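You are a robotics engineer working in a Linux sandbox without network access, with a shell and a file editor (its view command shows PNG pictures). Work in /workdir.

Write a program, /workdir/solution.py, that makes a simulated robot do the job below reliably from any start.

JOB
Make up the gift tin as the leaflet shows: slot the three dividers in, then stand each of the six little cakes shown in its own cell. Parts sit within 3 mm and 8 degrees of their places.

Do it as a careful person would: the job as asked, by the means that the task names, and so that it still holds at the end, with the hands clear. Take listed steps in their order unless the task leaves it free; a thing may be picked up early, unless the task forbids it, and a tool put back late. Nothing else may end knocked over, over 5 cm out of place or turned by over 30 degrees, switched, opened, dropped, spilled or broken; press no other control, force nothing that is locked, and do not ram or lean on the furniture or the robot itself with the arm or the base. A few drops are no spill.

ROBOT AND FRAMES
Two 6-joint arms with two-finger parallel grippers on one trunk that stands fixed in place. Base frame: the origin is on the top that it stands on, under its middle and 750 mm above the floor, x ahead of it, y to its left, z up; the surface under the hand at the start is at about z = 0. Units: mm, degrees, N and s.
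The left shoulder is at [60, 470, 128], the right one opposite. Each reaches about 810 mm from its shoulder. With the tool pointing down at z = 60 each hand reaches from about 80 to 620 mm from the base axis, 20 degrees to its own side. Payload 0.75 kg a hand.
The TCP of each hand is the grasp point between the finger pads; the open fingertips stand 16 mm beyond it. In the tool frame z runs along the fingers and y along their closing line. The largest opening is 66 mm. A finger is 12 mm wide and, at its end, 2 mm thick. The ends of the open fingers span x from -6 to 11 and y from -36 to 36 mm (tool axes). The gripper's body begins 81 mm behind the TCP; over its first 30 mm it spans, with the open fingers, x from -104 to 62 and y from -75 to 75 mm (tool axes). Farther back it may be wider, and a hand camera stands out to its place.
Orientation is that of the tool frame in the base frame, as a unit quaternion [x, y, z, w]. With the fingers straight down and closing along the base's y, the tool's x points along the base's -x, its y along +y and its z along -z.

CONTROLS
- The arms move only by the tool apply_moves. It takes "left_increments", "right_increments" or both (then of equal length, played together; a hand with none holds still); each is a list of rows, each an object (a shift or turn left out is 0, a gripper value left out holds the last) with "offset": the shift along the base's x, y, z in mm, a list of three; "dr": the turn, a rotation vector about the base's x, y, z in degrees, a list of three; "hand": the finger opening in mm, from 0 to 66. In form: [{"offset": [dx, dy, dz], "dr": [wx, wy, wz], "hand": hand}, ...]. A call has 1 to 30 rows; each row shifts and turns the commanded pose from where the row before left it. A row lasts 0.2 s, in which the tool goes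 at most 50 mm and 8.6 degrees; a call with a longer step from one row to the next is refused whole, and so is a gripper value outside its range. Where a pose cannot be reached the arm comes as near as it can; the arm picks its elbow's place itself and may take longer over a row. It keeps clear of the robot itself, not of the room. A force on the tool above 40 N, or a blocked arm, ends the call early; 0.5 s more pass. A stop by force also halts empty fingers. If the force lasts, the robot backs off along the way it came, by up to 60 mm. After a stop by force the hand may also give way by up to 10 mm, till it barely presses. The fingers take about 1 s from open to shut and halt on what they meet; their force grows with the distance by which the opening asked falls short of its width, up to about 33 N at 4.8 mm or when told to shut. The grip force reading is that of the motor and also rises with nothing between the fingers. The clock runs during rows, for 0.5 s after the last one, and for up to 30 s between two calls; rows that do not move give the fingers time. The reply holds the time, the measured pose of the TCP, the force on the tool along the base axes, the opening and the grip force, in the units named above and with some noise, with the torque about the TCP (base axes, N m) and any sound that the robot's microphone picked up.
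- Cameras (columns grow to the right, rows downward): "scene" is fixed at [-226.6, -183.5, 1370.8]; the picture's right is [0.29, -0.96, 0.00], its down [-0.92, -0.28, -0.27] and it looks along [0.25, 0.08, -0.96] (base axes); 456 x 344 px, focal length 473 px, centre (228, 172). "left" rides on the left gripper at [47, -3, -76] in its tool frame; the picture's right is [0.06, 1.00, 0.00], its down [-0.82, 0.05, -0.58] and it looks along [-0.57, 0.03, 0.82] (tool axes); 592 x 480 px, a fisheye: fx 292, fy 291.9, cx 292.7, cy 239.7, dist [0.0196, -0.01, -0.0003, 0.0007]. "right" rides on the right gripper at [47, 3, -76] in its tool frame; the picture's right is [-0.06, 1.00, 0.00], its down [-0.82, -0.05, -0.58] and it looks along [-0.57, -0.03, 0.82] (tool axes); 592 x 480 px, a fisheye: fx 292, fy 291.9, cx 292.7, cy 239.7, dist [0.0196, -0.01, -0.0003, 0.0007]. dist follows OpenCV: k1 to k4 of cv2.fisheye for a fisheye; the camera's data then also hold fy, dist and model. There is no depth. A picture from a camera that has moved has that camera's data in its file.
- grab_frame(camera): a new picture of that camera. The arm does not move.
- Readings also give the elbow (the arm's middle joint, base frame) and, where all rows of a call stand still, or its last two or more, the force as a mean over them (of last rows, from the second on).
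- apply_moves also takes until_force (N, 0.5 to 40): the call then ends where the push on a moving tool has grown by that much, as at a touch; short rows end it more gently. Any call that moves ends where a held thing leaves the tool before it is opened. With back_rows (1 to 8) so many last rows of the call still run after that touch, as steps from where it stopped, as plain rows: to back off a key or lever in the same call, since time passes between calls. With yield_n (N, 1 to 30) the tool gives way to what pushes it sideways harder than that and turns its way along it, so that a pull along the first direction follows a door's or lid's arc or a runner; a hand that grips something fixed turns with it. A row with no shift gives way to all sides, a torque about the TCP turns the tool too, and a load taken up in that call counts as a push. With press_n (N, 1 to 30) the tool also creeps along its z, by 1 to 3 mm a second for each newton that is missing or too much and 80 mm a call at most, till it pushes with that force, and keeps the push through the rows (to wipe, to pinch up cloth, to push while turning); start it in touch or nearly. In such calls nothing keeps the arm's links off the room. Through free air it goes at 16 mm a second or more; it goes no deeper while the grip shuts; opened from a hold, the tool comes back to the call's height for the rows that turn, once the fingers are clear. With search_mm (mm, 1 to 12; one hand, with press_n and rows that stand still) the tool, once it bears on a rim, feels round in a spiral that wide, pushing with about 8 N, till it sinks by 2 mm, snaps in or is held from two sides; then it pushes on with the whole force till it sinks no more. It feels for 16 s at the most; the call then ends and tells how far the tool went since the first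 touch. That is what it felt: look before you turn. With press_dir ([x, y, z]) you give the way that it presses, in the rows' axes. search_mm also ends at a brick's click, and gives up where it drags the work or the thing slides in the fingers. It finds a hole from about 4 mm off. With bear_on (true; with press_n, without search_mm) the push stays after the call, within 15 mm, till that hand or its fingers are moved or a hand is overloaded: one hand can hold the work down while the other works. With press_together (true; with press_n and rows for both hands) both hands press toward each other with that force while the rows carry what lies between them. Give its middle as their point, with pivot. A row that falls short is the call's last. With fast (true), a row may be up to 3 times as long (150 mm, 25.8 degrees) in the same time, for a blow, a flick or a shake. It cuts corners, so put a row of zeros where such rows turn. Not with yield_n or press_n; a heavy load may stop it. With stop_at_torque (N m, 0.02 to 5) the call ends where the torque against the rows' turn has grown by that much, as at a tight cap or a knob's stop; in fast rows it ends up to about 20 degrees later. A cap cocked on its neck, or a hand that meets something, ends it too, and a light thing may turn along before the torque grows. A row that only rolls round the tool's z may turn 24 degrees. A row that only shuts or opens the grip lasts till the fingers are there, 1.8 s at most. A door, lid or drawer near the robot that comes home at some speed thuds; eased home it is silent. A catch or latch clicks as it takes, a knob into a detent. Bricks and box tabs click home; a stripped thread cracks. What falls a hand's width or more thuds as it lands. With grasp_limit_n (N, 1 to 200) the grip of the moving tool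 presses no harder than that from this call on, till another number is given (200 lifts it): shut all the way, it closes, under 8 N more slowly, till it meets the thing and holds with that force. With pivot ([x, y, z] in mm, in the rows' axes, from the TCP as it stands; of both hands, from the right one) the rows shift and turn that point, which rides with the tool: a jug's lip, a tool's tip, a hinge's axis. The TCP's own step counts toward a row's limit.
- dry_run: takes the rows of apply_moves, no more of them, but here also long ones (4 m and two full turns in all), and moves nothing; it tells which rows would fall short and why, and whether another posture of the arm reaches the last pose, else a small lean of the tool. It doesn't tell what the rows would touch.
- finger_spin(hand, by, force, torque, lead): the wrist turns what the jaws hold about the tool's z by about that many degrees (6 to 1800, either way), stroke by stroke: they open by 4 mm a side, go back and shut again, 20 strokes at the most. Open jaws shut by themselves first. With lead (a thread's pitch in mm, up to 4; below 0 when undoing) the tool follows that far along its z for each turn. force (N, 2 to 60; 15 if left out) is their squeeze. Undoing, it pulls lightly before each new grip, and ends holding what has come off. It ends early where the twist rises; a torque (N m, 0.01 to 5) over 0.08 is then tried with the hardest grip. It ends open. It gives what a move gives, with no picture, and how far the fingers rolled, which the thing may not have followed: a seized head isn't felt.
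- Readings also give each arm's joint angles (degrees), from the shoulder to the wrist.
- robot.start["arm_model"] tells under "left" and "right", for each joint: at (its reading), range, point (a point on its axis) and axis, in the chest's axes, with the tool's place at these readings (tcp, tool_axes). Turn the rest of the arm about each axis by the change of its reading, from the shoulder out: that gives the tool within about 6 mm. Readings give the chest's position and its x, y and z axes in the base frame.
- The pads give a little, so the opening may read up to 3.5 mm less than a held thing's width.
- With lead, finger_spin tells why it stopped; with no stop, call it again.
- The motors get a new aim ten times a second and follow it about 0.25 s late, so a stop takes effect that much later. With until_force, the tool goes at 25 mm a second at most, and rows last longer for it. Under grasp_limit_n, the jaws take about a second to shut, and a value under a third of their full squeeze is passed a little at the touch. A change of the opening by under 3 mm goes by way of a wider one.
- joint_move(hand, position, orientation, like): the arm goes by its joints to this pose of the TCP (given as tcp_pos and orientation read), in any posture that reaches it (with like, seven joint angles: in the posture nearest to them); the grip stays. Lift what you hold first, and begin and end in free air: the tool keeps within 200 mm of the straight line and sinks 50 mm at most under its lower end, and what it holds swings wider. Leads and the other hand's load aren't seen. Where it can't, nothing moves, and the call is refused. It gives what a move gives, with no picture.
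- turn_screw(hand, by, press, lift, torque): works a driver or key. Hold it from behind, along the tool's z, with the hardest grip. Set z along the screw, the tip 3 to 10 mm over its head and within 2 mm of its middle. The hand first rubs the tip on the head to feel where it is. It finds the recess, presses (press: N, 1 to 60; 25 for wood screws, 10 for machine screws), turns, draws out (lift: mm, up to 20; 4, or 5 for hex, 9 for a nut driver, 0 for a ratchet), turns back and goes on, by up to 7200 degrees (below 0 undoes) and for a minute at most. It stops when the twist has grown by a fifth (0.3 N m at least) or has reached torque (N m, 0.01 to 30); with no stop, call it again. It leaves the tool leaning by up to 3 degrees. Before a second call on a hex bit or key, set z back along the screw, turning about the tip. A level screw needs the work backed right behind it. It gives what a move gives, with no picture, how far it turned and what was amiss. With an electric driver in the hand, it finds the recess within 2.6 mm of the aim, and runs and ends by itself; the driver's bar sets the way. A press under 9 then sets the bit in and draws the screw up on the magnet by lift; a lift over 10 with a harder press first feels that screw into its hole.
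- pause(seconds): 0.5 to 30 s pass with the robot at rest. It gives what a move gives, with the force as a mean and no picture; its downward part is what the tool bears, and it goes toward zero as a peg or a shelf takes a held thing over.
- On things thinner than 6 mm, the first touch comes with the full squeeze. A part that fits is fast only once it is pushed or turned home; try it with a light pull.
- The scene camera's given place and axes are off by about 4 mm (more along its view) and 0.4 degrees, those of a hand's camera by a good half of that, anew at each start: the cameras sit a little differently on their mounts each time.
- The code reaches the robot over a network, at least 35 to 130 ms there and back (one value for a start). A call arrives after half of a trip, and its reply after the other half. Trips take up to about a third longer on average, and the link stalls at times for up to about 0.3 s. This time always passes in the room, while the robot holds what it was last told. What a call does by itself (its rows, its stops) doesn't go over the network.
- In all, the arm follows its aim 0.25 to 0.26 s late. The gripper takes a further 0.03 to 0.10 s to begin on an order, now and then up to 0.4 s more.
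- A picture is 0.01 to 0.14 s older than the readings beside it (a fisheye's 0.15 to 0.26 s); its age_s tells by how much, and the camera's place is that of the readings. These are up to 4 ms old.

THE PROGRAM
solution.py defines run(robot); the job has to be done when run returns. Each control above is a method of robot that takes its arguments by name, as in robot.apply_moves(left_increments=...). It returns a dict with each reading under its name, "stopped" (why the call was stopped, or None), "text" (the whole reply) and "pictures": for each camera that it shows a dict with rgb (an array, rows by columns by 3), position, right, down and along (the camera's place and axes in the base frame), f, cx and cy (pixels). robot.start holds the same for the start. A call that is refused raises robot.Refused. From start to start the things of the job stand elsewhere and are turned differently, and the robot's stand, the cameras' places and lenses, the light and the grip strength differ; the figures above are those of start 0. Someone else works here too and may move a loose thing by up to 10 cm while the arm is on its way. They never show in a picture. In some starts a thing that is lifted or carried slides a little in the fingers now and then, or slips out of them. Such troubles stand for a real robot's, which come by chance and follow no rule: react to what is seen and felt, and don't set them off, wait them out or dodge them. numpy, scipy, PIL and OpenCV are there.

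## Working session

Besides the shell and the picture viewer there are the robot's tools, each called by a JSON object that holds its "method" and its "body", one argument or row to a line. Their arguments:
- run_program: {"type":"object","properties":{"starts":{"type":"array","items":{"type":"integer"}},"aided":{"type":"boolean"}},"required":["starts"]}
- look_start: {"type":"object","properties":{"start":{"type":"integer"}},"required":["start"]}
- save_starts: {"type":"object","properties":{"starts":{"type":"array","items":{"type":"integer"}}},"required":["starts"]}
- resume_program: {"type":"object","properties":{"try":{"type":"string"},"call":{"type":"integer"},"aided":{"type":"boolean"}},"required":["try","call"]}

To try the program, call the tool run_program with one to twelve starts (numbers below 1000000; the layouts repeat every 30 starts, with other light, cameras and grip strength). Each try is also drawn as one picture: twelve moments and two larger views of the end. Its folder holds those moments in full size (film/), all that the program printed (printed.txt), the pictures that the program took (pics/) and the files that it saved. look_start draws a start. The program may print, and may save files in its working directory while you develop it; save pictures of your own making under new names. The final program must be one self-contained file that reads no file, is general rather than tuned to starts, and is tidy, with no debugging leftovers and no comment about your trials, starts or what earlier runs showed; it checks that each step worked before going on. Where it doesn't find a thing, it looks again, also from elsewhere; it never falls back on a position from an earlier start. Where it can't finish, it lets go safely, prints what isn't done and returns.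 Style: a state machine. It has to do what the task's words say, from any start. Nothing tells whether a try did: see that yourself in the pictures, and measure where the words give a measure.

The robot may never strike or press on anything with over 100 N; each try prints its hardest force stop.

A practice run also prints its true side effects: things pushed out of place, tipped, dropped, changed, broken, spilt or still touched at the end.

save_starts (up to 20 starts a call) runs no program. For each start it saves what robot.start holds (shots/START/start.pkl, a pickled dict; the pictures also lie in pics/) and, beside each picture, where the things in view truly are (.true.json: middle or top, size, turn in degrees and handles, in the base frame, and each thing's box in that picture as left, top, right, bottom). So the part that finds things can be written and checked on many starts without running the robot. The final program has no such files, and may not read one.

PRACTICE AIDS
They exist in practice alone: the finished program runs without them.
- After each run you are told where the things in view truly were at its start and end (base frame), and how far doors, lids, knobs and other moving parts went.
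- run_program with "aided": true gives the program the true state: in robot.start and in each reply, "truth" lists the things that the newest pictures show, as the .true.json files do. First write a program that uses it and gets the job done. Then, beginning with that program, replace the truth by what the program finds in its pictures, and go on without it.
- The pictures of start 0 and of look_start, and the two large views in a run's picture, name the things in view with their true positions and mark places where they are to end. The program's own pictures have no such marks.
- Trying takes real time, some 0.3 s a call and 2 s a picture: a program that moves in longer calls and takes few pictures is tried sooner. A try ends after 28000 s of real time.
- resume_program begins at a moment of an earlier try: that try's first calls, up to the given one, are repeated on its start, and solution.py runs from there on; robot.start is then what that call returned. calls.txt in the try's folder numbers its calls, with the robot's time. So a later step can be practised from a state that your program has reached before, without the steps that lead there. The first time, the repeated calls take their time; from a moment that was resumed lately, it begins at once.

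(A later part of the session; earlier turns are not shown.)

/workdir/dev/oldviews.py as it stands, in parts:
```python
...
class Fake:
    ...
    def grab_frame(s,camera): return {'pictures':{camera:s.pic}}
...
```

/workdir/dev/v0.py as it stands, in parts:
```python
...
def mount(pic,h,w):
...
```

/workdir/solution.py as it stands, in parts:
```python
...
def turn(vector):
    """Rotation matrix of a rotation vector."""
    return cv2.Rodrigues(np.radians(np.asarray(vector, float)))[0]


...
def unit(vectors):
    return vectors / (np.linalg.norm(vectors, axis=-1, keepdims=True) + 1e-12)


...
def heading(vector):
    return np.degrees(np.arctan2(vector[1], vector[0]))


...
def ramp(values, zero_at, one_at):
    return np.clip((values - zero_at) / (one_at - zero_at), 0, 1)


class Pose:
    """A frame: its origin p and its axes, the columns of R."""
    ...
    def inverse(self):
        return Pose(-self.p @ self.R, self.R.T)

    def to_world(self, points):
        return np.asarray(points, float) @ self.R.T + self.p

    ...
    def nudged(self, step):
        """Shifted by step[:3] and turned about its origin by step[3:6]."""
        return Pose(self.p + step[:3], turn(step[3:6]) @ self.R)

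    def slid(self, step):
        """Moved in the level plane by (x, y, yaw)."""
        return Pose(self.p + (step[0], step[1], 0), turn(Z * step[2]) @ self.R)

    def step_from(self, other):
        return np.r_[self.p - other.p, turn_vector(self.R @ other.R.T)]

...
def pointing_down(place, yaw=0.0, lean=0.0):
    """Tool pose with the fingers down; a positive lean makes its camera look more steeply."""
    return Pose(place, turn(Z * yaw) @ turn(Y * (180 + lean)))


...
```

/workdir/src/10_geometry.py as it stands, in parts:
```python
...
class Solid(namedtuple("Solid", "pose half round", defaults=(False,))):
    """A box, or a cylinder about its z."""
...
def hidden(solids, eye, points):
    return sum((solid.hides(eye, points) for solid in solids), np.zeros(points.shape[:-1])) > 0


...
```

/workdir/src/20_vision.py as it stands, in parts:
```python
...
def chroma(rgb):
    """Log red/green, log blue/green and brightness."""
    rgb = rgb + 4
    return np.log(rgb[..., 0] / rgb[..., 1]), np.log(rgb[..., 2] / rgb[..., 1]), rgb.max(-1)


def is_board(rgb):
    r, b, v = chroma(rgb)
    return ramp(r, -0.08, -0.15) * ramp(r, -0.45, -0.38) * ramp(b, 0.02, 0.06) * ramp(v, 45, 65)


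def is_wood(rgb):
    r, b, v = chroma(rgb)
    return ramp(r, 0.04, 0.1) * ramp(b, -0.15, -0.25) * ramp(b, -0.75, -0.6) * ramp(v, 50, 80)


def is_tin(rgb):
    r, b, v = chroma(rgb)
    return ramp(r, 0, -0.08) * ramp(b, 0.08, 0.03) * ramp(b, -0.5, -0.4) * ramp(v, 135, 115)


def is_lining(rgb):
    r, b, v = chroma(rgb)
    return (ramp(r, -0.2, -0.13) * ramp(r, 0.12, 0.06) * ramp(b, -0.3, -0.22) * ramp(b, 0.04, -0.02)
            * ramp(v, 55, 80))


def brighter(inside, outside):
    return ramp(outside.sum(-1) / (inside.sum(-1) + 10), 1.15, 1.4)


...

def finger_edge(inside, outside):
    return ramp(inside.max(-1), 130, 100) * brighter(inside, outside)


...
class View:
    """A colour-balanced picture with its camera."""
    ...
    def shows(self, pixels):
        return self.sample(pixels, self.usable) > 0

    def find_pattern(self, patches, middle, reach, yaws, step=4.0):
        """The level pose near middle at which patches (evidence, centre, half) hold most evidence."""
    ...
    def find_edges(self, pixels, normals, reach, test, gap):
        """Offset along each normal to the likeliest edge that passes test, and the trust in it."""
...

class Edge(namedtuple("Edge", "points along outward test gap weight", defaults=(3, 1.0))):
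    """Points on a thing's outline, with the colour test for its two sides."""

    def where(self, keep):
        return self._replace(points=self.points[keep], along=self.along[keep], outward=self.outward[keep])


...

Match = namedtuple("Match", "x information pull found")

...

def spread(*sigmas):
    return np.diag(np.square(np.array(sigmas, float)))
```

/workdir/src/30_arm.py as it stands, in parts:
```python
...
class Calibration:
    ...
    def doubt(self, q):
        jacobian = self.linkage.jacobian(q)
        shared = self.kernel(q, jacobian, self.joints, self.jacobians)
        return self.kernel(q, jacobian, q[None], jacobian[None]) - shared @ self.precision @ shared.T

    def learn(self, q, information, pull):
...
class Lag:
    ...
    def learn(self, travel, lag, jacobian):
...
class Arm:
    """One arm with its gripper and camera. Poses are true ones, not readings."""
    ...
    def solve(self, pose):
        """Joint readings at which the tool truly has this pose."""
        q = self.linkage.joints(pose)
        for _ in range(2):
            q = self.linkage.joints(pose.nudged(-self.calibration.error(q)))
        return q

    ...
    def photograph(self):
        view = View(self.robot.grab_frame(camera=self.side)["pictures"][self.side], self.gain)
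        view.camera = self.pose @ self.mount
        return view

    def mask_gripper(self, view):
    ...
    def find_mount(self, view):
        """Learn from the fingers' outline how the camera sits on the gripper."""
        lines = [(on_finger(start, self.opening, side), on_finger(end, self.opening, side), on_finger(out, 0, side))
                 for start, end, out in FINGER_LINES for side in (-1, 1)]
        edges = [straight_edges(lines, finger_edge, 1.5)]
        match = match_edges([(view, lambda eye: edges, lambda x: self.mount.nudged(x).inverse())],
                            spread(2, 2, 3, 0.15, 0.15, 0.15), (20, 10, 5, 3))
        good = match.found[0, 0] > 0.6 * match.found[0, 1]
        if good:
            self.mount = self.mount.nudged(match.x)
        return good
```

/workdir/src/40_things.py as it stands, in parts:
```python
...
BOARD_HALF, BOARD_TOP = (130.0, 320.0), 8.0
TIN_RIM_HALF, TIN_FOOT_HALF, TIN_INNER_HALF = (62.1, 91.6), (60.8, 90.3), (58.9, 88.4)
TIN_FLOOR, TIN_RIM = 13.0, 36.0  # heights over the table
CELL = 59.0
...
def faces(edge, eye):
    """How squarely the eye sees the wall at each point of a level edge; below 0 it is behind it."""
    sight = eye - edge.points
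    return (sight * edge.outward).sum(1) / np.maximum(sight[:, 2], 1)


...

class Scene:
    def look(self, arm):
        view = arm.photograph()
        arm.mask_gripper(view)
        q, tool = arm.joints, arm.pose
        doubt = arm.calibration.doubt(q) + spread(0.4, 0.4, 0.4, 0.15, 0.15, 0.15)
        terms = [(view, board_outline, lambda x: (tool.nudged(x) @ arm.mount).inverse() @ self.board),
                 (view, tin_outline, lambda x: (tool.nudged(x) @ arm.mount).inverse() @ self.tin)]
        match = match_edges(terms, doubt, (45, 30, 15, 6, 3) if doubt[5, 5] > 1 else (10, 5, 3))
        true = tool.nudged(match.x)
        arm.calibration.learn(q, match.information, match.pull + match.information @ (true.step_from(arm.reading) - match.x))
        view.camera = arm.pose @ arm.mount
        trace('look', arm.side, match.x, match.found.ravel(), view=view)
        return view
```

```bash
cd /workdir && python - <<'E'
s=open('src/20_vision.py').read()
a=s.index('Match = namedtuple');b=s.index('def spread')
s=s[:a]+'''# outline(eye) lists a thing's edges as seen from eye, place(x) is its pose in the camera's frame
# for parameters x, and screens are the solids that may hide it.
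Sighting = namedtuple("Sighting", "view outline place screens", defaults=((),))


class Match(namedtuple("Match", "x information pull stiffness found sought")):
    """Fitted parameters, what the pictures told of them, and the edge points found and sought in each."""

    def about(self, block):
        """Information and pull on some of the parameters, allowing for the doubt in the others."""
        rest = np.setdiff1d(np.arange(len(self.x)), block)
        share = np.linalg.solve((self.information + self.stiffness)[rest][:, rest], self.information[rest][:, block]).T
        return (self.information[block] - share @ self.information[rest])[:, block], self.pull[block] - share @ self.pull[rest]

    @property
    def share(self):
        return self.found.sum() / max(self.sought.sum(), 10)


def match_edges(sightings, prior, reaches):
    """Fit parameters, believed to be zero with covariance prior, to edges sought ever more narrowly."""
    x = np.zeros(len(prior))
    stiffness = np.linalg.inv(prior)

    def misses(guess):
        return [((sighting.view.pixels(sighting.place(guess).to_world(seen[:, :3])) - seen[:, 3:5]) * seen[:, 5:7]).sum(1)
                for sighting, seen in zip(sightings, measured)]

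    for reach in reaches:
        measured = [measure_edges(sighting, x, reach) for sighting in sightings]
        noise = max(0.5, reach / 6)
        trust = np.concatenate([seen[:, 7] for seen in measured])
        for _ in range(3):
            miss = np.concatenate(misses(x))
            slopes = np.array([np.concatenate(misses(x + 1e-3 * step)) - miss for step in np.eye(len(x))]) / 1e-3
            weighted = slopes * trust / (6 * (noise ** 2 + miss ** 2))
            information = weighted @ slopes.T
            pull = information @ x - weighted @ miss
            x = np.linalg.solve(information + stiffness, pull)
    found = [((seen[:, 7] > 0.3) & (np.abs(miss) < 1.3)).sum() for seen, miss in zip(measured, misses(x))]
    return Match(x, information, pull, stiffness, np.array(found), np.array([len(seen) for seen in measured]))


def measure_edges(sighting, x, reach):
    """One row for each edge point in view: the point, where it was found, the normal there and the trust."""
    view, pose = sighting.view, sighting.place(x)
    rows = [np.zeros((0, 8))]
    for edge in sighting.outline(pose.inverse().p):
        if len(edge.points):
            points = pose.to_world(edge.points)
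            edge = edge.where(view.shows(view.pixels(points))
                              & ~hidden(sighting.screens, view.camera.p, view.camera.to_world(points)))
        if len(edge.points):
            pixels, ahead, out = (view.pixels(pose.to_world(edge.points + 0.1 * step))
                                  for step in (0, edge.along, edge.outward))
            normals = unit(ahead - pixels)[:, ::-1] * (-1, 1)
            normals *= np.sign(((out - pixels) * normals).sum(1, keepdims=True))
            offset, trust = view.find_edges(pixels, normals, reach, edge.test, edge.gap)
            rows.append(np.c_[edge.points, pixels + normals * offset[:, None], normals, trust])
    return np.vstack(rows)


'''+s[b:]
s=s.replace('"points along outward test gap weight", defaults=(3, 1.0)','"points along outward test gap", defaults=(3,)')
s=s.replace('''def brighter(''','''def is_gold(rgb):
    r, b, v = chroma(rgb)
    return (ramp(r, -0.2, -0.12) * ramp(r, 0.2, 0.14) * ramp(b, -0.17, -0.25) * ramp(b, -0.75, -0.65)
            * ramp(v, 25, 40))


def brighter(''')
s=s.replace('''def finger_edge(''','''def gold_edge(inside, outside):
    (r, b, _), (outer_r, outer_b, _) = chroma(inside), chroma(outside)
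    over_wood = is_wood(outside) * ramp(outer_b + 2 * outer_r - b - 2 * r, 0.06, 0.12)
    return is_gold(inside) * np.maximum(1 - is_gold(outside), over_wood) * ramp(b + 2 * r, -0.1, -0.18)


def stand_edge(inside, outside):
    return (1 - is_wood(inside)) * (1 - is_board(inside)) * is_wood(outside)


def finger_edge(''')
open('src/20_vision.py','w').write(s)
s=open('src/30_arm.py').read()
a=s.index('        match = match_edges([(view, lambda eye')
s=s[:a]+'''        match = match_edges([Sighting(view, lambda eye: edges, lambda x: self.mount.nudged(x).inverse())],
                            spread(2, 2, 3, 0.15, 0.15, 0.15), (20, 10, 5, 3))
        if match.share > 0.6:
            self.mount = self.mount.nudged(match.x)
        return match.share > 0.6


'''
open('src/30_arm.py','w').write(s)
s=open('src/40_things.py').read()
s=s[:s.index('class Scene')]
open('src/40_things.py','w').write(s)
E
cat >> src/40_things.py <<'E'
def ring(radius, height, count=24):
    angles = np.linspace(0, 2 * np.pi, count, endpoint=False)
    return np.c_[radius * np.cos(angles), radius * np.sin(angles), np.full(count, height)]


def stand_outline(eye):
    outward = ring(1, 0, 72)
    foot = Edge(outward * STAND_RADIUS, np.cross(Z, outward), outward, stand_edge)
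    top = foot._replace(points=foot.points + Z * STAND_HEIGHT)
    return [foot.where(faces(foot, eye) > 0), top.where(faces(top, eye) < 0)]


STAND_RADIUS, STAND_HEIGHT = 47.0, 42.0
STAND = [Solid(Pose(), (STAND_RADIUS, 99, STAND_HEIGHT + 2), True), Solid(Pose(), (45, 99, 62), True),
         Solid(Pose(), (33, 99, 110), True), Solid(Pose((-105, 0, 390), turn(Y * -20)), (26, 99, 320), True)]
TABLE_AND_SHELF = [Solid(Pose(Z * height), (1500, 1500, 100)) for height in (-100, 660)]
BOARD = Solid(Pose(), (*BOARD_HALF, BOARD_TOP))
TIN = ([Solid(Pose(), (*TIN_FOOT_HALF, TIN_FLOOR - 1))]
       + [Solid(Pose(X * x), (1.8, TIN_RIM_HALF[1], TIN_RIM)) for x in (-60.5, 60.5)]
       + [Solid(Pose(Y * y), (TIN_RIM_HALF[0], 1.8, TIN_RIM)) for y in (-90, 90)]
       + [Solid(Pose((x, y, 0)), (3, 6, TIN_RIM)) for x in (-56, 56) for y in (-CELL / 2, CELL / 2)]
       + [Solid(Pose(Y * y), (6, 3, TIN_RIM)) for y in (-85.5, 85.5)])
SHEET = Pose(R=turn(Y * -60))  # the leaflet's face, from the middle of its foot: x up the sheet, y to the left
LEAFLET = [Solid(SHEET @ Pose((150, 0, -48)), (158, 235, 50)), Solid(Pose(X * 290), (100, 1500, 1000))]


E
cat > src/50_scene.py <<'E'
# ---------------------------------------------------------------- the scene

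class Scene:
    """What is known of where things are. The board, as first seen, fixes the frame."""

    def __init__(self, robot):
        readings = dict(robot.start)
        self.robot = robot
        self.arms = [Arm(robot, side, readings) for side in ("left", "right")]
        self.board = self.tin = self.leaflet = None
        self.stand = Pose()
        self.tin_doubt = spread(4, 4, 3)
        self.things = []

    def other(self, arm):
        return self.arms[arm is self.arms[0]]

    def overview(self):
        return View(self.robot.grab_frame(camera="scene")["pictures"]["scene"])

    def screens(self, arm, *ignored):
        """The solids that can stand between a hand's camera and what it looks at, the tin aside."""
        solids = self.other(arm).solids()
        return solids + [thing.solid for thing in self.things if thing.pose and thing not in ignored]

    def find_board(self, view):
        rgb = cv2.GaussianBlur(view.rgb, (0, 0), 0.8)
        _, board = view.find_pattern([(is_board(rgb) - is_wood(rgb), (0, 0), BOARD_HALF)],
                                     (270, 0, BOARD_TOP), 300, range(-45, 46, 3), 8)
        match = match_edges([Sighting(view, board_outline, lambda x: view.camera.inverse() @ board.slid(x))],
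                            spread(15, 15, 3), (12, 6, 3))
        if match.share > 0.3:
            self.board = board.slid(match.x)
        return match.share > 0.3

    def find_tin(self, view):
        rgb = cv2.GaussianBlur(view.rgb, (0, 0), 0.8)
        green = is_tin(rgb) * ramp(chroma(rgb)[0], -0.12, -0.2)
        score, tin = view.find_pattern([(is_lining(rgb) * ramp(rgb.max(-1), 100, 130) - 4 * green, (0, 0), (50, 80)),
                                        (5 * green - is_board(rgb) - is_wood(rgb), (0, 0), (64, 93))],
                                       self.board.p + Z * 22, 130, range(-90, 90, 5), 3)
        if score > 0.9:
            self.tin, self.tin_doubt = tin, spread(4, 4, 3)
        return score > 0.9

    def look(self, *arms):
        """Take a picture with each hand, and learn from them where the hands and the tin truly are."""
        views = [arm.photograph() for arm in arms]
        tools = [arm.pose for arm in arms]
        blocks = [np.arange(6) + 3 + 6 * k for k in range(len(arms))]

        def sightings(arm, view, tool, block):
            def seen(x):
                return (tool.nudged(x[block]) @ arm.mount).inverse()

            arm.mask_gripper(view)
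            screens = self.screens(arm)
            return [Sighting(view, board_outline, lambda x: seen(x) @ self.board, screens),
                    Sighting(view, tin_outline, lambda x: seen(x) @ self.tin.slid(x), screens)]

        prior = linalg.block_diag(self.tin_doubt, *(arm.calibration.doubt(arm.joints) for arm in arms))
        unsure = np.sqrt(np.diag(prior).max())
        match = match_edges(sum(map(sightings, arms, views, tools, blocks), []), prior,
                            (45, 30, 15, 6, 3) if unsure > 3.5 else (16, 8, 4, 3))
        self.tin = self.tin.slid(match.x)
        self.tin_doubt = np.linalg.inv(match.information + match.stiffness)[:3, :3] + spread(0.2, 0.2, 0.08)
        for arm, view, tool, block in zip(arms, views, tools, blocks):
            information, pull = match.about(block)
            true = tool.nudged(match.x[block])
            arm.calibration.learn(arm.joints, information, pull + information @ (true.step_from(arm.reading) - match.x[block]))
            view.camera = true @ arm.mount
        trace('look', [a.side for a in arms], match.x, match.found, match.sought)
        return views


E
sed -i 's/return self.kernel(q, jacobian, q\[None\], jacobian\[None\]) - shared @ self.precision @ shared.T/return (self.kernel(q, jacobian, q[None], jacobian[None]) - shared @ self.precision @ shared.T\n                + np.diag(self.LOCAL))/' src/30_arm.py
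cat > src/dev_head.py <<'E'
import pickle as _pickle, time as _time, traceback as _tb
np.set_printoptions(precision=2, suppress=True, linewidth=260)
_DEV = dict(calls=[], views=[], out=None, robot=None, truth={}, now={}, pics=0, snaps=[])
def _fmt(x):
    if isinstance(x, (float, np.floating)): return '%.2f' % x
    if isinstance(x, Pose): return '<%.1f %.1f %.1f y%.1f t%.1f>' % (*x.p, heading(x.R[:, 0]), x.tilt)
    if isinstance(x, np.ndarray): return '[' + ' '.join(('%.1f' if x.dtype.kind == 'f' else '%d') % v for v in x.ravel()) + ']'
    return str(x)
def trace(*a):
    n = _DEV['robot'].n if _DEV['robot'] else 0
    line = '[%d p%d] ' % (n, _DEV['pics']) + ' '.join(map(_fmt, a))
    if _DEV['out']: _DEV['out'].write(line + '\n'); _DEV['out'].flush()
_vinit = View.__init__
def _view_init(s, picture, gain=None):
    _vinit(s, picture, gain); s.index = picture.get('index')
    if s.index is not None: _DEV['views'].append(s)
View.__init__ = _view_init
class _Rec:
    def __init__(s, robot):
        s._r = robot; s.start = {k: v for k, v in robot.start.items() if k != 'truth'}; s.Refused = robot.Refused; s.n = 0
        _DEV['calls'].append(('start', {}, s._slim(robot.start)))
    def _slim(s, r):
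        r = dict(r)
        if r.get('pictures'): r['pictures'] = {c: {k: v for k, v in p.items() if k != 'rgb'} for c, p in r['pictures'].items()}
        return r
    def __getattr__(s, name):
        if name.startswith('_'): raise AttributeError(name)
        def f(**k):
            s.n += 1
            try:
                r = getattr(s._r, name)(**k)
            except s.Refused as e:
                _DEV['calls'].append((name, k, str(e))); trace('REFUSED', e); raise
            if name == 'grab_frame':
                _DEV['pics'] += 1; r['pictures'][k['camera']]['index'] = _DEV['pics']
                for v in _DEV['views'][:-14]: v.rgb = v.rgb if getattr(v, 'keep', 1) else None
            _DEV['calls'].append((name, k, s._slim(r)))
            extra = [l for l in r.get('text', '').split('\n') if not l.startswith(('left_', 'right_', 'time_s', 'chest', 'taken')) and 'joints allow' not in l and l.strip()]
            if extra: trace('TEXT', ' | '.join(extra)[:500])
            for t in r.get('truth') or []:
                if 'size' in t and name == 'grab_frame':
                    key = (t['name'], tuple(t['centre']), t['yaw'], t['tilt'])
                    if key not in _DEV['truth']:
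                        _DEV['truth'][key] = 1; trace('   TRUE', t['name'], np.array(t['centre'], int), int(t['yaw']), t['tilt'])
            return {k: v for k, v in r.items() if k != 'truth'}
        return f
def _dev_run(robot, body, save=True):
    _DEV['out'] = _DEV['out'] or open('trace.txt', 'w'); rec = _DEV['robot'] = _Rec(robot)
    for t in robot.start.get('truth') or []:
        if 'size' in t: _DEV['truth'][(t['name'], tuple(t['centre']), t['yaw'], t['tilt'])] = 1
    t0, c0 = _time.time(), _time.process_time()
    try:
        body(rec)
    except Exception:
        trace(_tb.format_exc()); print(_tb.format_exc()[-900:])
    finally:
        trace('real', _time.time() - t0, 'cpu', _time.process_time() - c0)
        views = {v.index: (v.camera.p, v.camera.R, np.packbits(v.usable), v.gain) for v in _DEV['views']}
        if save: _pickle.dump((_DEV['calls'], views), open('calls.pkl', 'wb'))
E
sed -i '/for v in _DEV\[.views.\]\[:-14\]/d' src/dev_head.py
cat > src/exp2.py <<'E'
def body(robot):
    sc=Scene(robot);L,R=sc.arms
    for a in sc.arms:
        a.line(a.home,40);trace('mount',a.find_mount(a.photograph()),a.mount)
    v=sc.overview();trace(sc.find_board(v),sc.find_tin(v),sc.board,sc.tin);c=sc.board.p
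    def at(a,p,yaw=0,lean=0):
        a.line(pointing_down(p,yaw,lean),40);v=sc.look(a)[0];a.gain=v.gain
    at(L,c+(0,120,190),-70);at(L,c+(0,215,200),-60,20);at(L,c+(20,280,170),-20,20);L.line(L.home,40)
    at(R,c+(0,-120,190),70);at(R,c+(0,-200,200),60,20);at(R,c+(40,-100,170),0,-35);at(R,c+(60,0,170),0,-50);at(R,c+(60,0,200),0,20)
    at(R,(120,-100,200),60,10);at(R,(40,-130,190),90,0);at(R,(60,-150,120),90,0);at(R,(110,-150,100),90,-25);at(R,(130,-220,100),30,0);at(R,(150,-230,120),120,-25)
    R.line(R.home,40)
def run(robot): _dev_run(robot,body)
E
cat src/[1-9]*.py src/dev_head.py src/exp2.py > solution.py; python -c "import solution"
```

```text
(no output)
```

{"method": "run_program", "body": {
  "starts": [0,3,4,11,14,22],
  "aided": true
}}

```text
start 0: the program ran to its end; ended at 48 s after 35 calls; force stops 0; side effects: none; picture: runs/010_start0/film.png
truly, at the start (base frame, mm): long divider middle [190.0, 120.0, 21.0], turned -180.0 degrees; short divider middle [190.0, 170.0, 21.0], turned -180.0 degrees; short divider middle [190.0, 220.0, 21.0], turned -180.0 degrees; pink fondant cake middle [91.0, -248.0, 24.0], turned 2.0 degrees; chocolate truffle middle [35.0, -137.0, 18.0], turned 28.0 degrees; green macaron middle [262.0, -256.0, 23.0], turned 81.0 degrees; lemon fondant cake middle [262.0, -322.0, 24.0], turned 90.0 degrees; raspberry dome middle [194.0, -193.0, 24.0], turned 165.0 degrees; coconut ball middle [188.0, -253.0, 25.0], turned -17.0 degrees; gift tin leaflet middle [451.0, -47.0, 133.0], turned -95.0 degrees; gift tin middle [190.0, -45.0, 22.0], turned -90.0 degrees; blue pastry board middle [190.0, -45.0, 9.0], turned -90.0 degrees; apricot dome middle [262.0, -190.0, 24.0], turned 72.0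 degrees; purple macaron middle [118.0, -190.0, 23.0], turned 90.0 degrees
truly, at the end (base frame, mm): long divider middle [190.0, 120.0, 21.0], turned -180.0 degrees; short divider middle [190.0, 170.0, 21.0], turned -180.0 degrees; short divider middle [190.0, 220.0, 21.0], turned -180.0 degrees; pink fondant cake middle [91.0, -248.0, 24.0], turned 2.0 degrees; chocolate truffle middle [35.0, -137.0, 18.0], turned 28.0 degrees; green macaron middle [262.0, -256.0, 23.0], turned 81.0 degrees; lemon fondant cake middle [262.0, -322.0, 24.0], turned 90.0 degrees; raspberry dome middle [194.0, -193.0, 24.0], turned 165.0 degrees; coconut ball middle [188.0, -253.0, 25.0], turned -17.0 degrees; apricot dome middle [262.0, -190.0, 24.0], turned 72.0 degrees; purple macaron middle [118.0, -190.0, 23.0], turned 90.0 degrees

start 3: the program ran to its end; ended at 48 s after 35 calls; force stops 0; side effects: none; picture: runs/010_start3/film.png
truly, at the start (base frame, mm): long divider middle [190.0, 170.0, 21.0], turned -180.0 degrees; short divider middle [190.0, 220.0, 21.0], turned -180.0 degrees; short divider middle [190.0, 270.0, 21.0], turned -180.0 degrees; pink fondant cake middle [118.0, -272.0, 24.0], turned 108.0 degrees; chocolate truffle middle [89.0, -211.0, 25.0], turned -179.0 degrees; green macaron middle [199.0, -204.0, 23.0], turned -114.0 degrees; lemon fondant cake middle [262.0, -272.0, 24.0], turned 90.0 degrees; raspberry dome middle [-60.0, -75.0, 16.0], turned 60.0 degrees; coconut ball middle [24.0, -83.0, 16.0], turned 94.0 degrees; gift tin leaflet middle [454.0, 96.0, 133.0], turned -95.0 degrees; apricot dome middle [262.0, -140.0, 24.0], turned 72.0 degrees; gift tin middle [190.0, 5.0, 22.0], turned -90.0 degrees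; blue pastry board middle [190.0, 5.0, 9.0], turned -90.0 degrees; purple macaron middle [118.0, -140.0, 23.0], turned 90.0 degrees
truly, at the end (base frame, mm): long divider middle [190.0, 170.0, 21.0], turned -180.0 degrees; short divider middle [190.0, 220.0, 21.0], turned -180.0 degrees; short divider middle [190.0, 270.0, 21.0], turned -180.0 degrees; pink fondant cake middle [118.0, -272.0, 24.0], turned 108.0 degrees; chocolate truffle middle [89.0, -211.0, 25.0], turned -179.0 degrees; green macaron middle [199.0, -204.0, 23.0], turned -114.0 degrees; lemon fondant cake middle [262.0, -272.0, 24.0], turned 90.0 degrees; raspberry dome middle [-60.0, -75.0, 16.0], turned 60.0 degrees; coconut ball middle [24.0, -83.0, 16.0], turned 94.0 degrees; apricot dome middle [262.0, -140.0, 24.0], turned 72.0 degrees; purple macaron middle [118.0, -140.0, 23.0], turned 90.0 degrees; gift tin leaflet middle [454.0, 96.0, 133.0], turned -95.0 degrees

start 4: the program ran to its end; ended at 46 s after 35 calls; force stops 0; side effects: none; picture: runs/010_start4/film.png
truly, at the start (base frame, mm): long divider middle [190.0, 170.0, 21.0], turned -180.0 degrees; short divider middle [190.0, 220.0, 21.0], turned -180.0 degrees; short divider middle [190.0, 270.0, 21.0], turned -180.0 degrees; pink fondant cake middle [182.0, -200.0, 24.0], turned -161.0 degrees; chocolate truffle middle [110.0, -210.0, 25.0], turned -159.0 degrees; green macaron middle [301.0, -198.0, 23.0], turned 0.0 degrees; lemon fondant cake middle [262.0, -272.0, 24.0], turned 90.0 degrees; raspberry dome middle [28.0, -146.0, 14.0], turned 31.0 degrees; coconut ball middle [190.0, -272.0, 25.0], turned 99.0 degrees; gift tin leaflet middle [469.0, 59.0, 133.0], turned -88.0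 degrees; gift tin middle [190.0, 5.0, 22.0], turned -90.0 degrees; blue pastry board middle [190.0, 5.0, 9.0], turned -90.0 degrees; apricot dome middle [262.0, -140.0, 24.0], turned 72.0 degrees; purple macaron middle [118.0, -140.0, 23.0], turned 90.0 degrees
truly, at the end (base frame, mm): long divider middle [190.0, 170.0, 21.0], turned -180.0 degrees; short divider middle [190.0, 220.0, 21.0], turned -180.0 degrees; short divider middle [190.0, 270.0, 21.0], turned -180.0 degrees; pink fondant cake middle [182.0, -200.0, 24.0], turned -161.0 degrees; chocolate truffle middle [110.0, -210.0, 25.0], turned -159.0 degrees; green macaron middle [301.0, -198.0, 23.0], turned 0.0 degrees; lemon fondant cake middle [262.0, -272.0, 24.0], turned 90.0 degrees; raspberry dome middle [28.0, -146.0, 14.0], turned 31.0 degrees; coconut ball middle [190.0, -272.0, 25.0], turned 99.0 degrees; apricot dome middle [262.0, -140.0, 24.0], turned 72.0 degrees; purple macaron middle [118.0, -140.0, 23.0], turned 90.0 degrees

start 11: the program ran to its end; ended at 49 s after 35 calls; force stops 0; side effects: none; picture: runs/010_start11/film.png
truly, at the start (base frame, mm): long divider middle [290.0, 70.0, 21.0], turned -180.0 degrees; short divider middle [290.0, 120.0, 21.0], turned -180.0 degrees; short divider middle [290.0, 170.0, 21.0], turned -180.0 degrees; pink fondant cake middle [109.0, -110.0, 16.0], turned -157.0 degrees; chocolate truffle middle [361.0, -302.0, 25.0], turned 150.0 degrees; green macaron middle [126.0, -288.0, 17.0], turned 65.0 degrees; lemon fondant cake middle [395.0, -126.0, 24.0], turned 138.0 degrees; raspberry dome middle [218.0, -306.0, 24.0], turned 99.0 degrees; coconut ball middle [288.0, -305.0, 25.0], turned -143.0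 degrees; apricot dome middle [362.0, -240.0, 24.0], turned 72.0 degrees; gift tin middle [290.0, -95.0, 22.0], turned -90.0 degrees; purple macaron middle [218.0, -240.0, 23.0], turned 90.0 degrees; blue pastry board middle [290.0, -95.0, 9.0], turned -90.0 degrees; gift tin leaflet middle [545.0, -94.0, 133.0], turned -87.0 degrees
truly, at the end (base frame, mm): long divider middle [290.0, 70.0, 21.0], turned -180.0 degrees; short divider middle [290.0, 120.0, 21.0], turned -180.0 degrees; short divider middle [290.0, 170.0, 21.0], turned -180.0 degrees; pink fondant cake middle [109.0, -110.0, 16.0], turned -157.0 degrees; chocolate truffle middle [361.0, -302.0, 25.0], turned 150.0 degrees; green macaron middle [126.0, -288.0, 17.0], turned 65.0 degrees; lemon fondant cake middle [395.0, -126.0, 24.0], turned 138.0 degrees; raspberry dome middle [218.0, -306.0, 24.0], turned 99.0 degrees; coconut ball middle [288.0, -305.0, 25.0], turned -143.0 degrees; purple macaron middle [218.0, -240.0, 23.0], turned 90.0 degrees; apricot dome middle [362.0, -240.0, 24.0], turned 72.0 degrees; gift tin middle [290.0, -95.0, 22.0], turned -90.0 degrees; blue pastry board middle [290.0, -95.0, 9.0], turned -90.0 degrees

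start 14: the program ran to its end; ended at 48 s after 35 calls; force stops 0; side effects: none; picture: runs/010_start14/film.png
truly, at the start (base frame, mm): long divider middle [190.0, 170.0, 21.0], turned -180.0 degrees; short divider middle [190.0, 220.0, 21.0], turned -180.0 degrees; short divider middle [190.0, 270.0, 21.0], turned -180.0 degrees; pink fondant cake middle [25.0, -68.0, 16.0], turned -131.0 degrees; chocolate truffle middle [65.0, -195.0, 25.0], turned 177.0 degrees; green macaron middle [286.0, -32.0, 23.0], turned -105.0 degrees; lemon fondant cake middle [262.0, -272.0, 24.0], turned 90.0 degrees; raspberry dome middle [199.0, -188.0, 24.0], turned 128.0 degrees; coconut ball middle [190.0, -272.0, 25.0], turned 99.0 degrees; gift tin leaflet middle [467.0, 67.0, 133.0], turned -91.0 degrees; gift tin middle [190.0, 5.0, 22.0], turned -90.0 degrees; blue pastry board middle [190.0, 5.0, 9.0], turned -90.0 degrees; apricot dome middle [262.0, -140.0, 24.0], turned 72.0 degrees; purple macaron middle [118.0, -140.0, 23.0], turned 90.0 degrees
truly, at the end (base frame, mm): long divider middle [190.0, 170.0, 21.0], turned -180.0 degrees; short divider middle [190.0, 220.0, 21.0], turned -180.0 degrees; short divider middle [190.0, 270.0, 21.0], turned -180.0 degrees; pink fondant cake middle [25.0, -68.0, 16.0], turned -131.0 degrees; chocolate truffle middle [65.0, -195.0, 25.0], turned 177.0 degrees; green macaron middle [286.0, -32.0, 23.0], turned -105.0 degrees; lemon fondant cake middle [262.0, -272.0, 24.0], turned 90.0 degrees; raspberry dome middle [199.0, -188.0, 24.0], turned 128.0 degrees; coconut ball middle [190.0, -272.0, 25.0], turned 99.0 degrees; apricot dome middle [262.0, -140.0, 24.0], turned 72.0 degrees;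 purple macaron middle [118.0, -140.0, 23.0], turned 90.0 degrees

start 22: the program ran to its end; ended at 51 s after 35 calls; force stops 0; side effects: none; picture: runs/010_start22/film.png
truly, at the start (base frame, mm): long divider middle [240.0, 70.0, 21.0], turned -180.0 degrees; short divider middle [240.0, 120.0, 21.0], turned -180.0 degrees; short divider middle [240.0, 170.0, 21.0], turned -180.0 degrees; pink fondant cake middle [168.0, -372.0, 24.0], turned 108.0 degrees; chocolate truffle middle [231.0, -283.0, 25.0], turned 96.0 degrees; green macaron middle [312.0, -306.0, 23.0], turned 81.0 degrees; lemon fondant cake middle [97.0, -184.0, 20.0], turned 115.0 degrees; raspberry dome middle [95.0, -273.0, 20.0], turned 156.0 degrees; coconut ball middle [342.0, -146.0, 25.0], turned 144.0 degrees; gift tin leaflet middle [509.0, -55.0, 133.0], turned -92.0 degrees; gift tin middle [240.0, -95.0, 22.0], turned -90.0 degrees; apricot dome middle [312.0, -240.0, 24.0], turned 72.0 degrees; blue pastry board middle [240.0, -95.0, 9.0], turned -90.0 degrees; purple macaron middle [168.0, -240.0, 23.0], turned 90.0 degrees
truly, at the end (base frame, mm): long divider middle [240.0, 70.0, 21.0], turned -180.0 degrees; short divider middle [240.0, 120.0, 21.0], turned -180.0 degrees; short divider middle [240.0, 170.0, 21.0], turned -180.0 degrees; pink fondant cake middle [168.0, -372.0, 24.0], turned 108.0 degrees; chocolate truffle middle [231.0, -283.0, 25.0], turned 96.0 degrees; green macaron middle [312.0, -306.0, 23.0], turned 81.0 degrees; lemon fondant cake middle [97.0, -184.0, 20.0], turned 115.0 degrees; raspberry dome middle [95.0, -273.0, 20.0], turned 156.0 degrees; coconut ball middle [342.0, -146.0, 25.0], turned 144.0 degrees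; apricot dome middle [312.0, -240.0, 24.0], turned 72.0 degrees; purple macaron middle [168.0, -240.0, 23.0], turned 90.0 degrees; gift tin middle [240.0, -95.0, 22.0], turned -90.0 degrees; blue pastry board middle [240.0, -95.0, 9.0], turned -90.0 degrees
```

```bash
cd /workdir && ls && ls src dev runs | head -100 && wc -l src/*.py && cat src/10_geometry.py
```

```text
dev
pics
runs
shots
solution.py
src
start0
tab.py
tab.txt
dev:
a.py
an1.py
an2.py
an3.py
an4.py
base0.py
col.py
col2.py
f1.py
f2.py
ikfit.py
kin0.py
lagfit.py
lib.py
loc.pkl
mont.py
oldviews.pkl
oldviews.py
show.py
t1.py
t_board.py
v0.py
z.py

runs:
002_start1
004_start2
005_start2
005_start21
005_start54
006_start21
007_start21
008_start21
008_start5
009_start21
010_start0
010_start11
010_start14
010_start22
010_start3
010_start4

src:
10_geometry.py
20_vision.py
30_arm.py
40_things.py
50_scene.py
dev_head.py
exp1.py
exp2.py
  146 src/10_geometry.py
  257 src/20_vision.py
  302 src/30_arm.py
   71 src/40_things.py
   75 src/50_scene.py
   58 src/dev_head.py
   34 src/exp1.py
   12 src/exp2.py
  955 total
"""Make up the gift tin: slot the three dividers in, then stand the six cakes in their cells.

The arms' readings are off by millimetres and degrees, so all fine work is done by sight.
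Each picture of a hand's camera is matched to the edges of the board and the tin; that tells
where the hand truly is and teaches the arm its own errors. The job itself is a state machine.
Units are mm and degrees throughout.
"""
import itertools
import math
from collections import namedtuple

import cv2
import numpy as np
from scipy import linalg, ndimage
from scipy.spatial.transform import Rotation

# ---------------------------------------------------------------- geometry

X, Y, Z = np.eye(3)


def first(pair):
    return pair[0]


def turn(vector):
    """Rotation matrix of a rotation vector."""
    return cv2.Rodrigues(np.radians(np.asarray(vector, float)))[0]


def turn_vector(matrix):
    return Rotation.from_matrix(matrix).as_rotvec(degrees=True)


def unit(vectors):
    return vectors / (np.linalg.norm(vectors, axis=-1, keepdims=True) + 1e-12)


def angle_between(a, b):
    return np.degrees(np.arccos(np.clip(unit(a) @ unit(b), -1, 1)))


def heading(vector):
    return np.degrees(np.arctan2(vector[1], vector[0]))


def wrap(angle, period=360):
    return (angle + period / 2) % period - period / 2


def ramp(values, zero_at, one_at):
    return np.clip((values - zero_at) / (one_at - zero_at), 0, 1)


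class Pose:
    """A frame: its origin p and its axes, the columns of R."""

    def __init__(self, p=(0, 0, 0), R=np.eye(3)):
        self.p = np.array(p, float)
        self.R = R

    def __matmul__(self, other):
        return Pose(self.p + self.R @ other.p, self.R @ other.R)

    def inverse(self):
        return Pose(-self.p @ self.R, self.R.T)

    def to_world(self, points):
        return np.asarray(points, float) @ self.R.T + self.p

    def to_local(self, points):
        return (np.asarray(points, float) - self.p) @ self.R

    def shifted(self, shift):
        return Pose(self.p + shift, self.R)

    def nudged(self, step):
        """Shifted by step[:3] and turned about its origin by step[3:6]."""
        return Pose(self.p + step[:3], turn(step[3:6]) @ self.R)

    def slid(self, step):
        """Moved in the level plane by (x, y, yaw)."""
        return Pose(self.p + (step[0], step[1], 0), turn(Z * step[2]) @ self.R)

    def step_from(self, other):
        return np.r_[self.p - other.p, turn_vector(self.R @ other.R.T)]

    @property
    def tilt(self):
        return angle_between(self.R[:, 2], Z)


def facing(place, direction):
    """The frame at place whose z has this direction and whose y is level."""
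    return Pose(place, turn(Z * heading(direction)) @ turn(Y * angle_between(direction, Z)))


def pointing_down(place, yaw=0.0, lean=0.0):
    """Tool pose with the fingers down; a positive lean makes its camera look more steeply."""
    return Pose(place, turn(Z * yaw) @ turn(Y * (180 + lean)))


class Solid(namedtuple("Solid", "pose half round", defaults=(False,))):
    """A box, or a cylinder about its z."""

    def distance(self, points):
        local = np.abs(self.pose.to_local(points))
        if self.round:
            local[..., 0], local[..., 1] = np.hypot(local[..., 0], local[..., 1]), 0
        beyond = local - self.half
        return np.linalg.norm(np.maximum(beyond, 0), axis=-1) + np.minimum(beyond.max(-1), 0)

    def hides(self, eye, points):
        start = self.pose.to_local(eye)
        way = self.pose.to_local(points) - start + 1e-9
        low, high = (-np.array(self.half) - start) / way, (self.half - start) / way
        enter, leave = np.minimum(low, high).max(-1), np.maximum(low, high).min(-1)
        return (enter < leave) & (enter > 0) & (enter < 1)

    def skin(self, spacing):
        """Points all over the box's faces."""
        grid = lattice(*(np.linspace(-half, half, int(2 * half / spacing) + 2) for half in self.half)).reshape(-1, 3)
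        return self.pose.to_world(grid[np.isclose(np.abs(grid), self.half).any(1)])

    def carried_by(self, pose):
        return self._replace(pose=pose @ self.pose)


def lattice(*axes):
    return np.stack(np.meshgrid(*axes, indexing="ij"), -1)


def hidden(solids, eye, points):
    return sum((solid.hides(eye, points) for solid in solids), np.zeros(points.shape[:-1])) > 0


def clearance(solids, points, enough=60.0):
    """Least distance between the solids and the points, counted up to enough."""
    middle = points.mean(0)
    radius = np.linalg.norm(points - middle, axis=1).max()
    for solid in solids:
        if math.dist(middle, solid.pose.p) - math.hypot(*solid.half) - radius < enough:
            enough = min(enough, solid.distance(points).min())
    return enough
```

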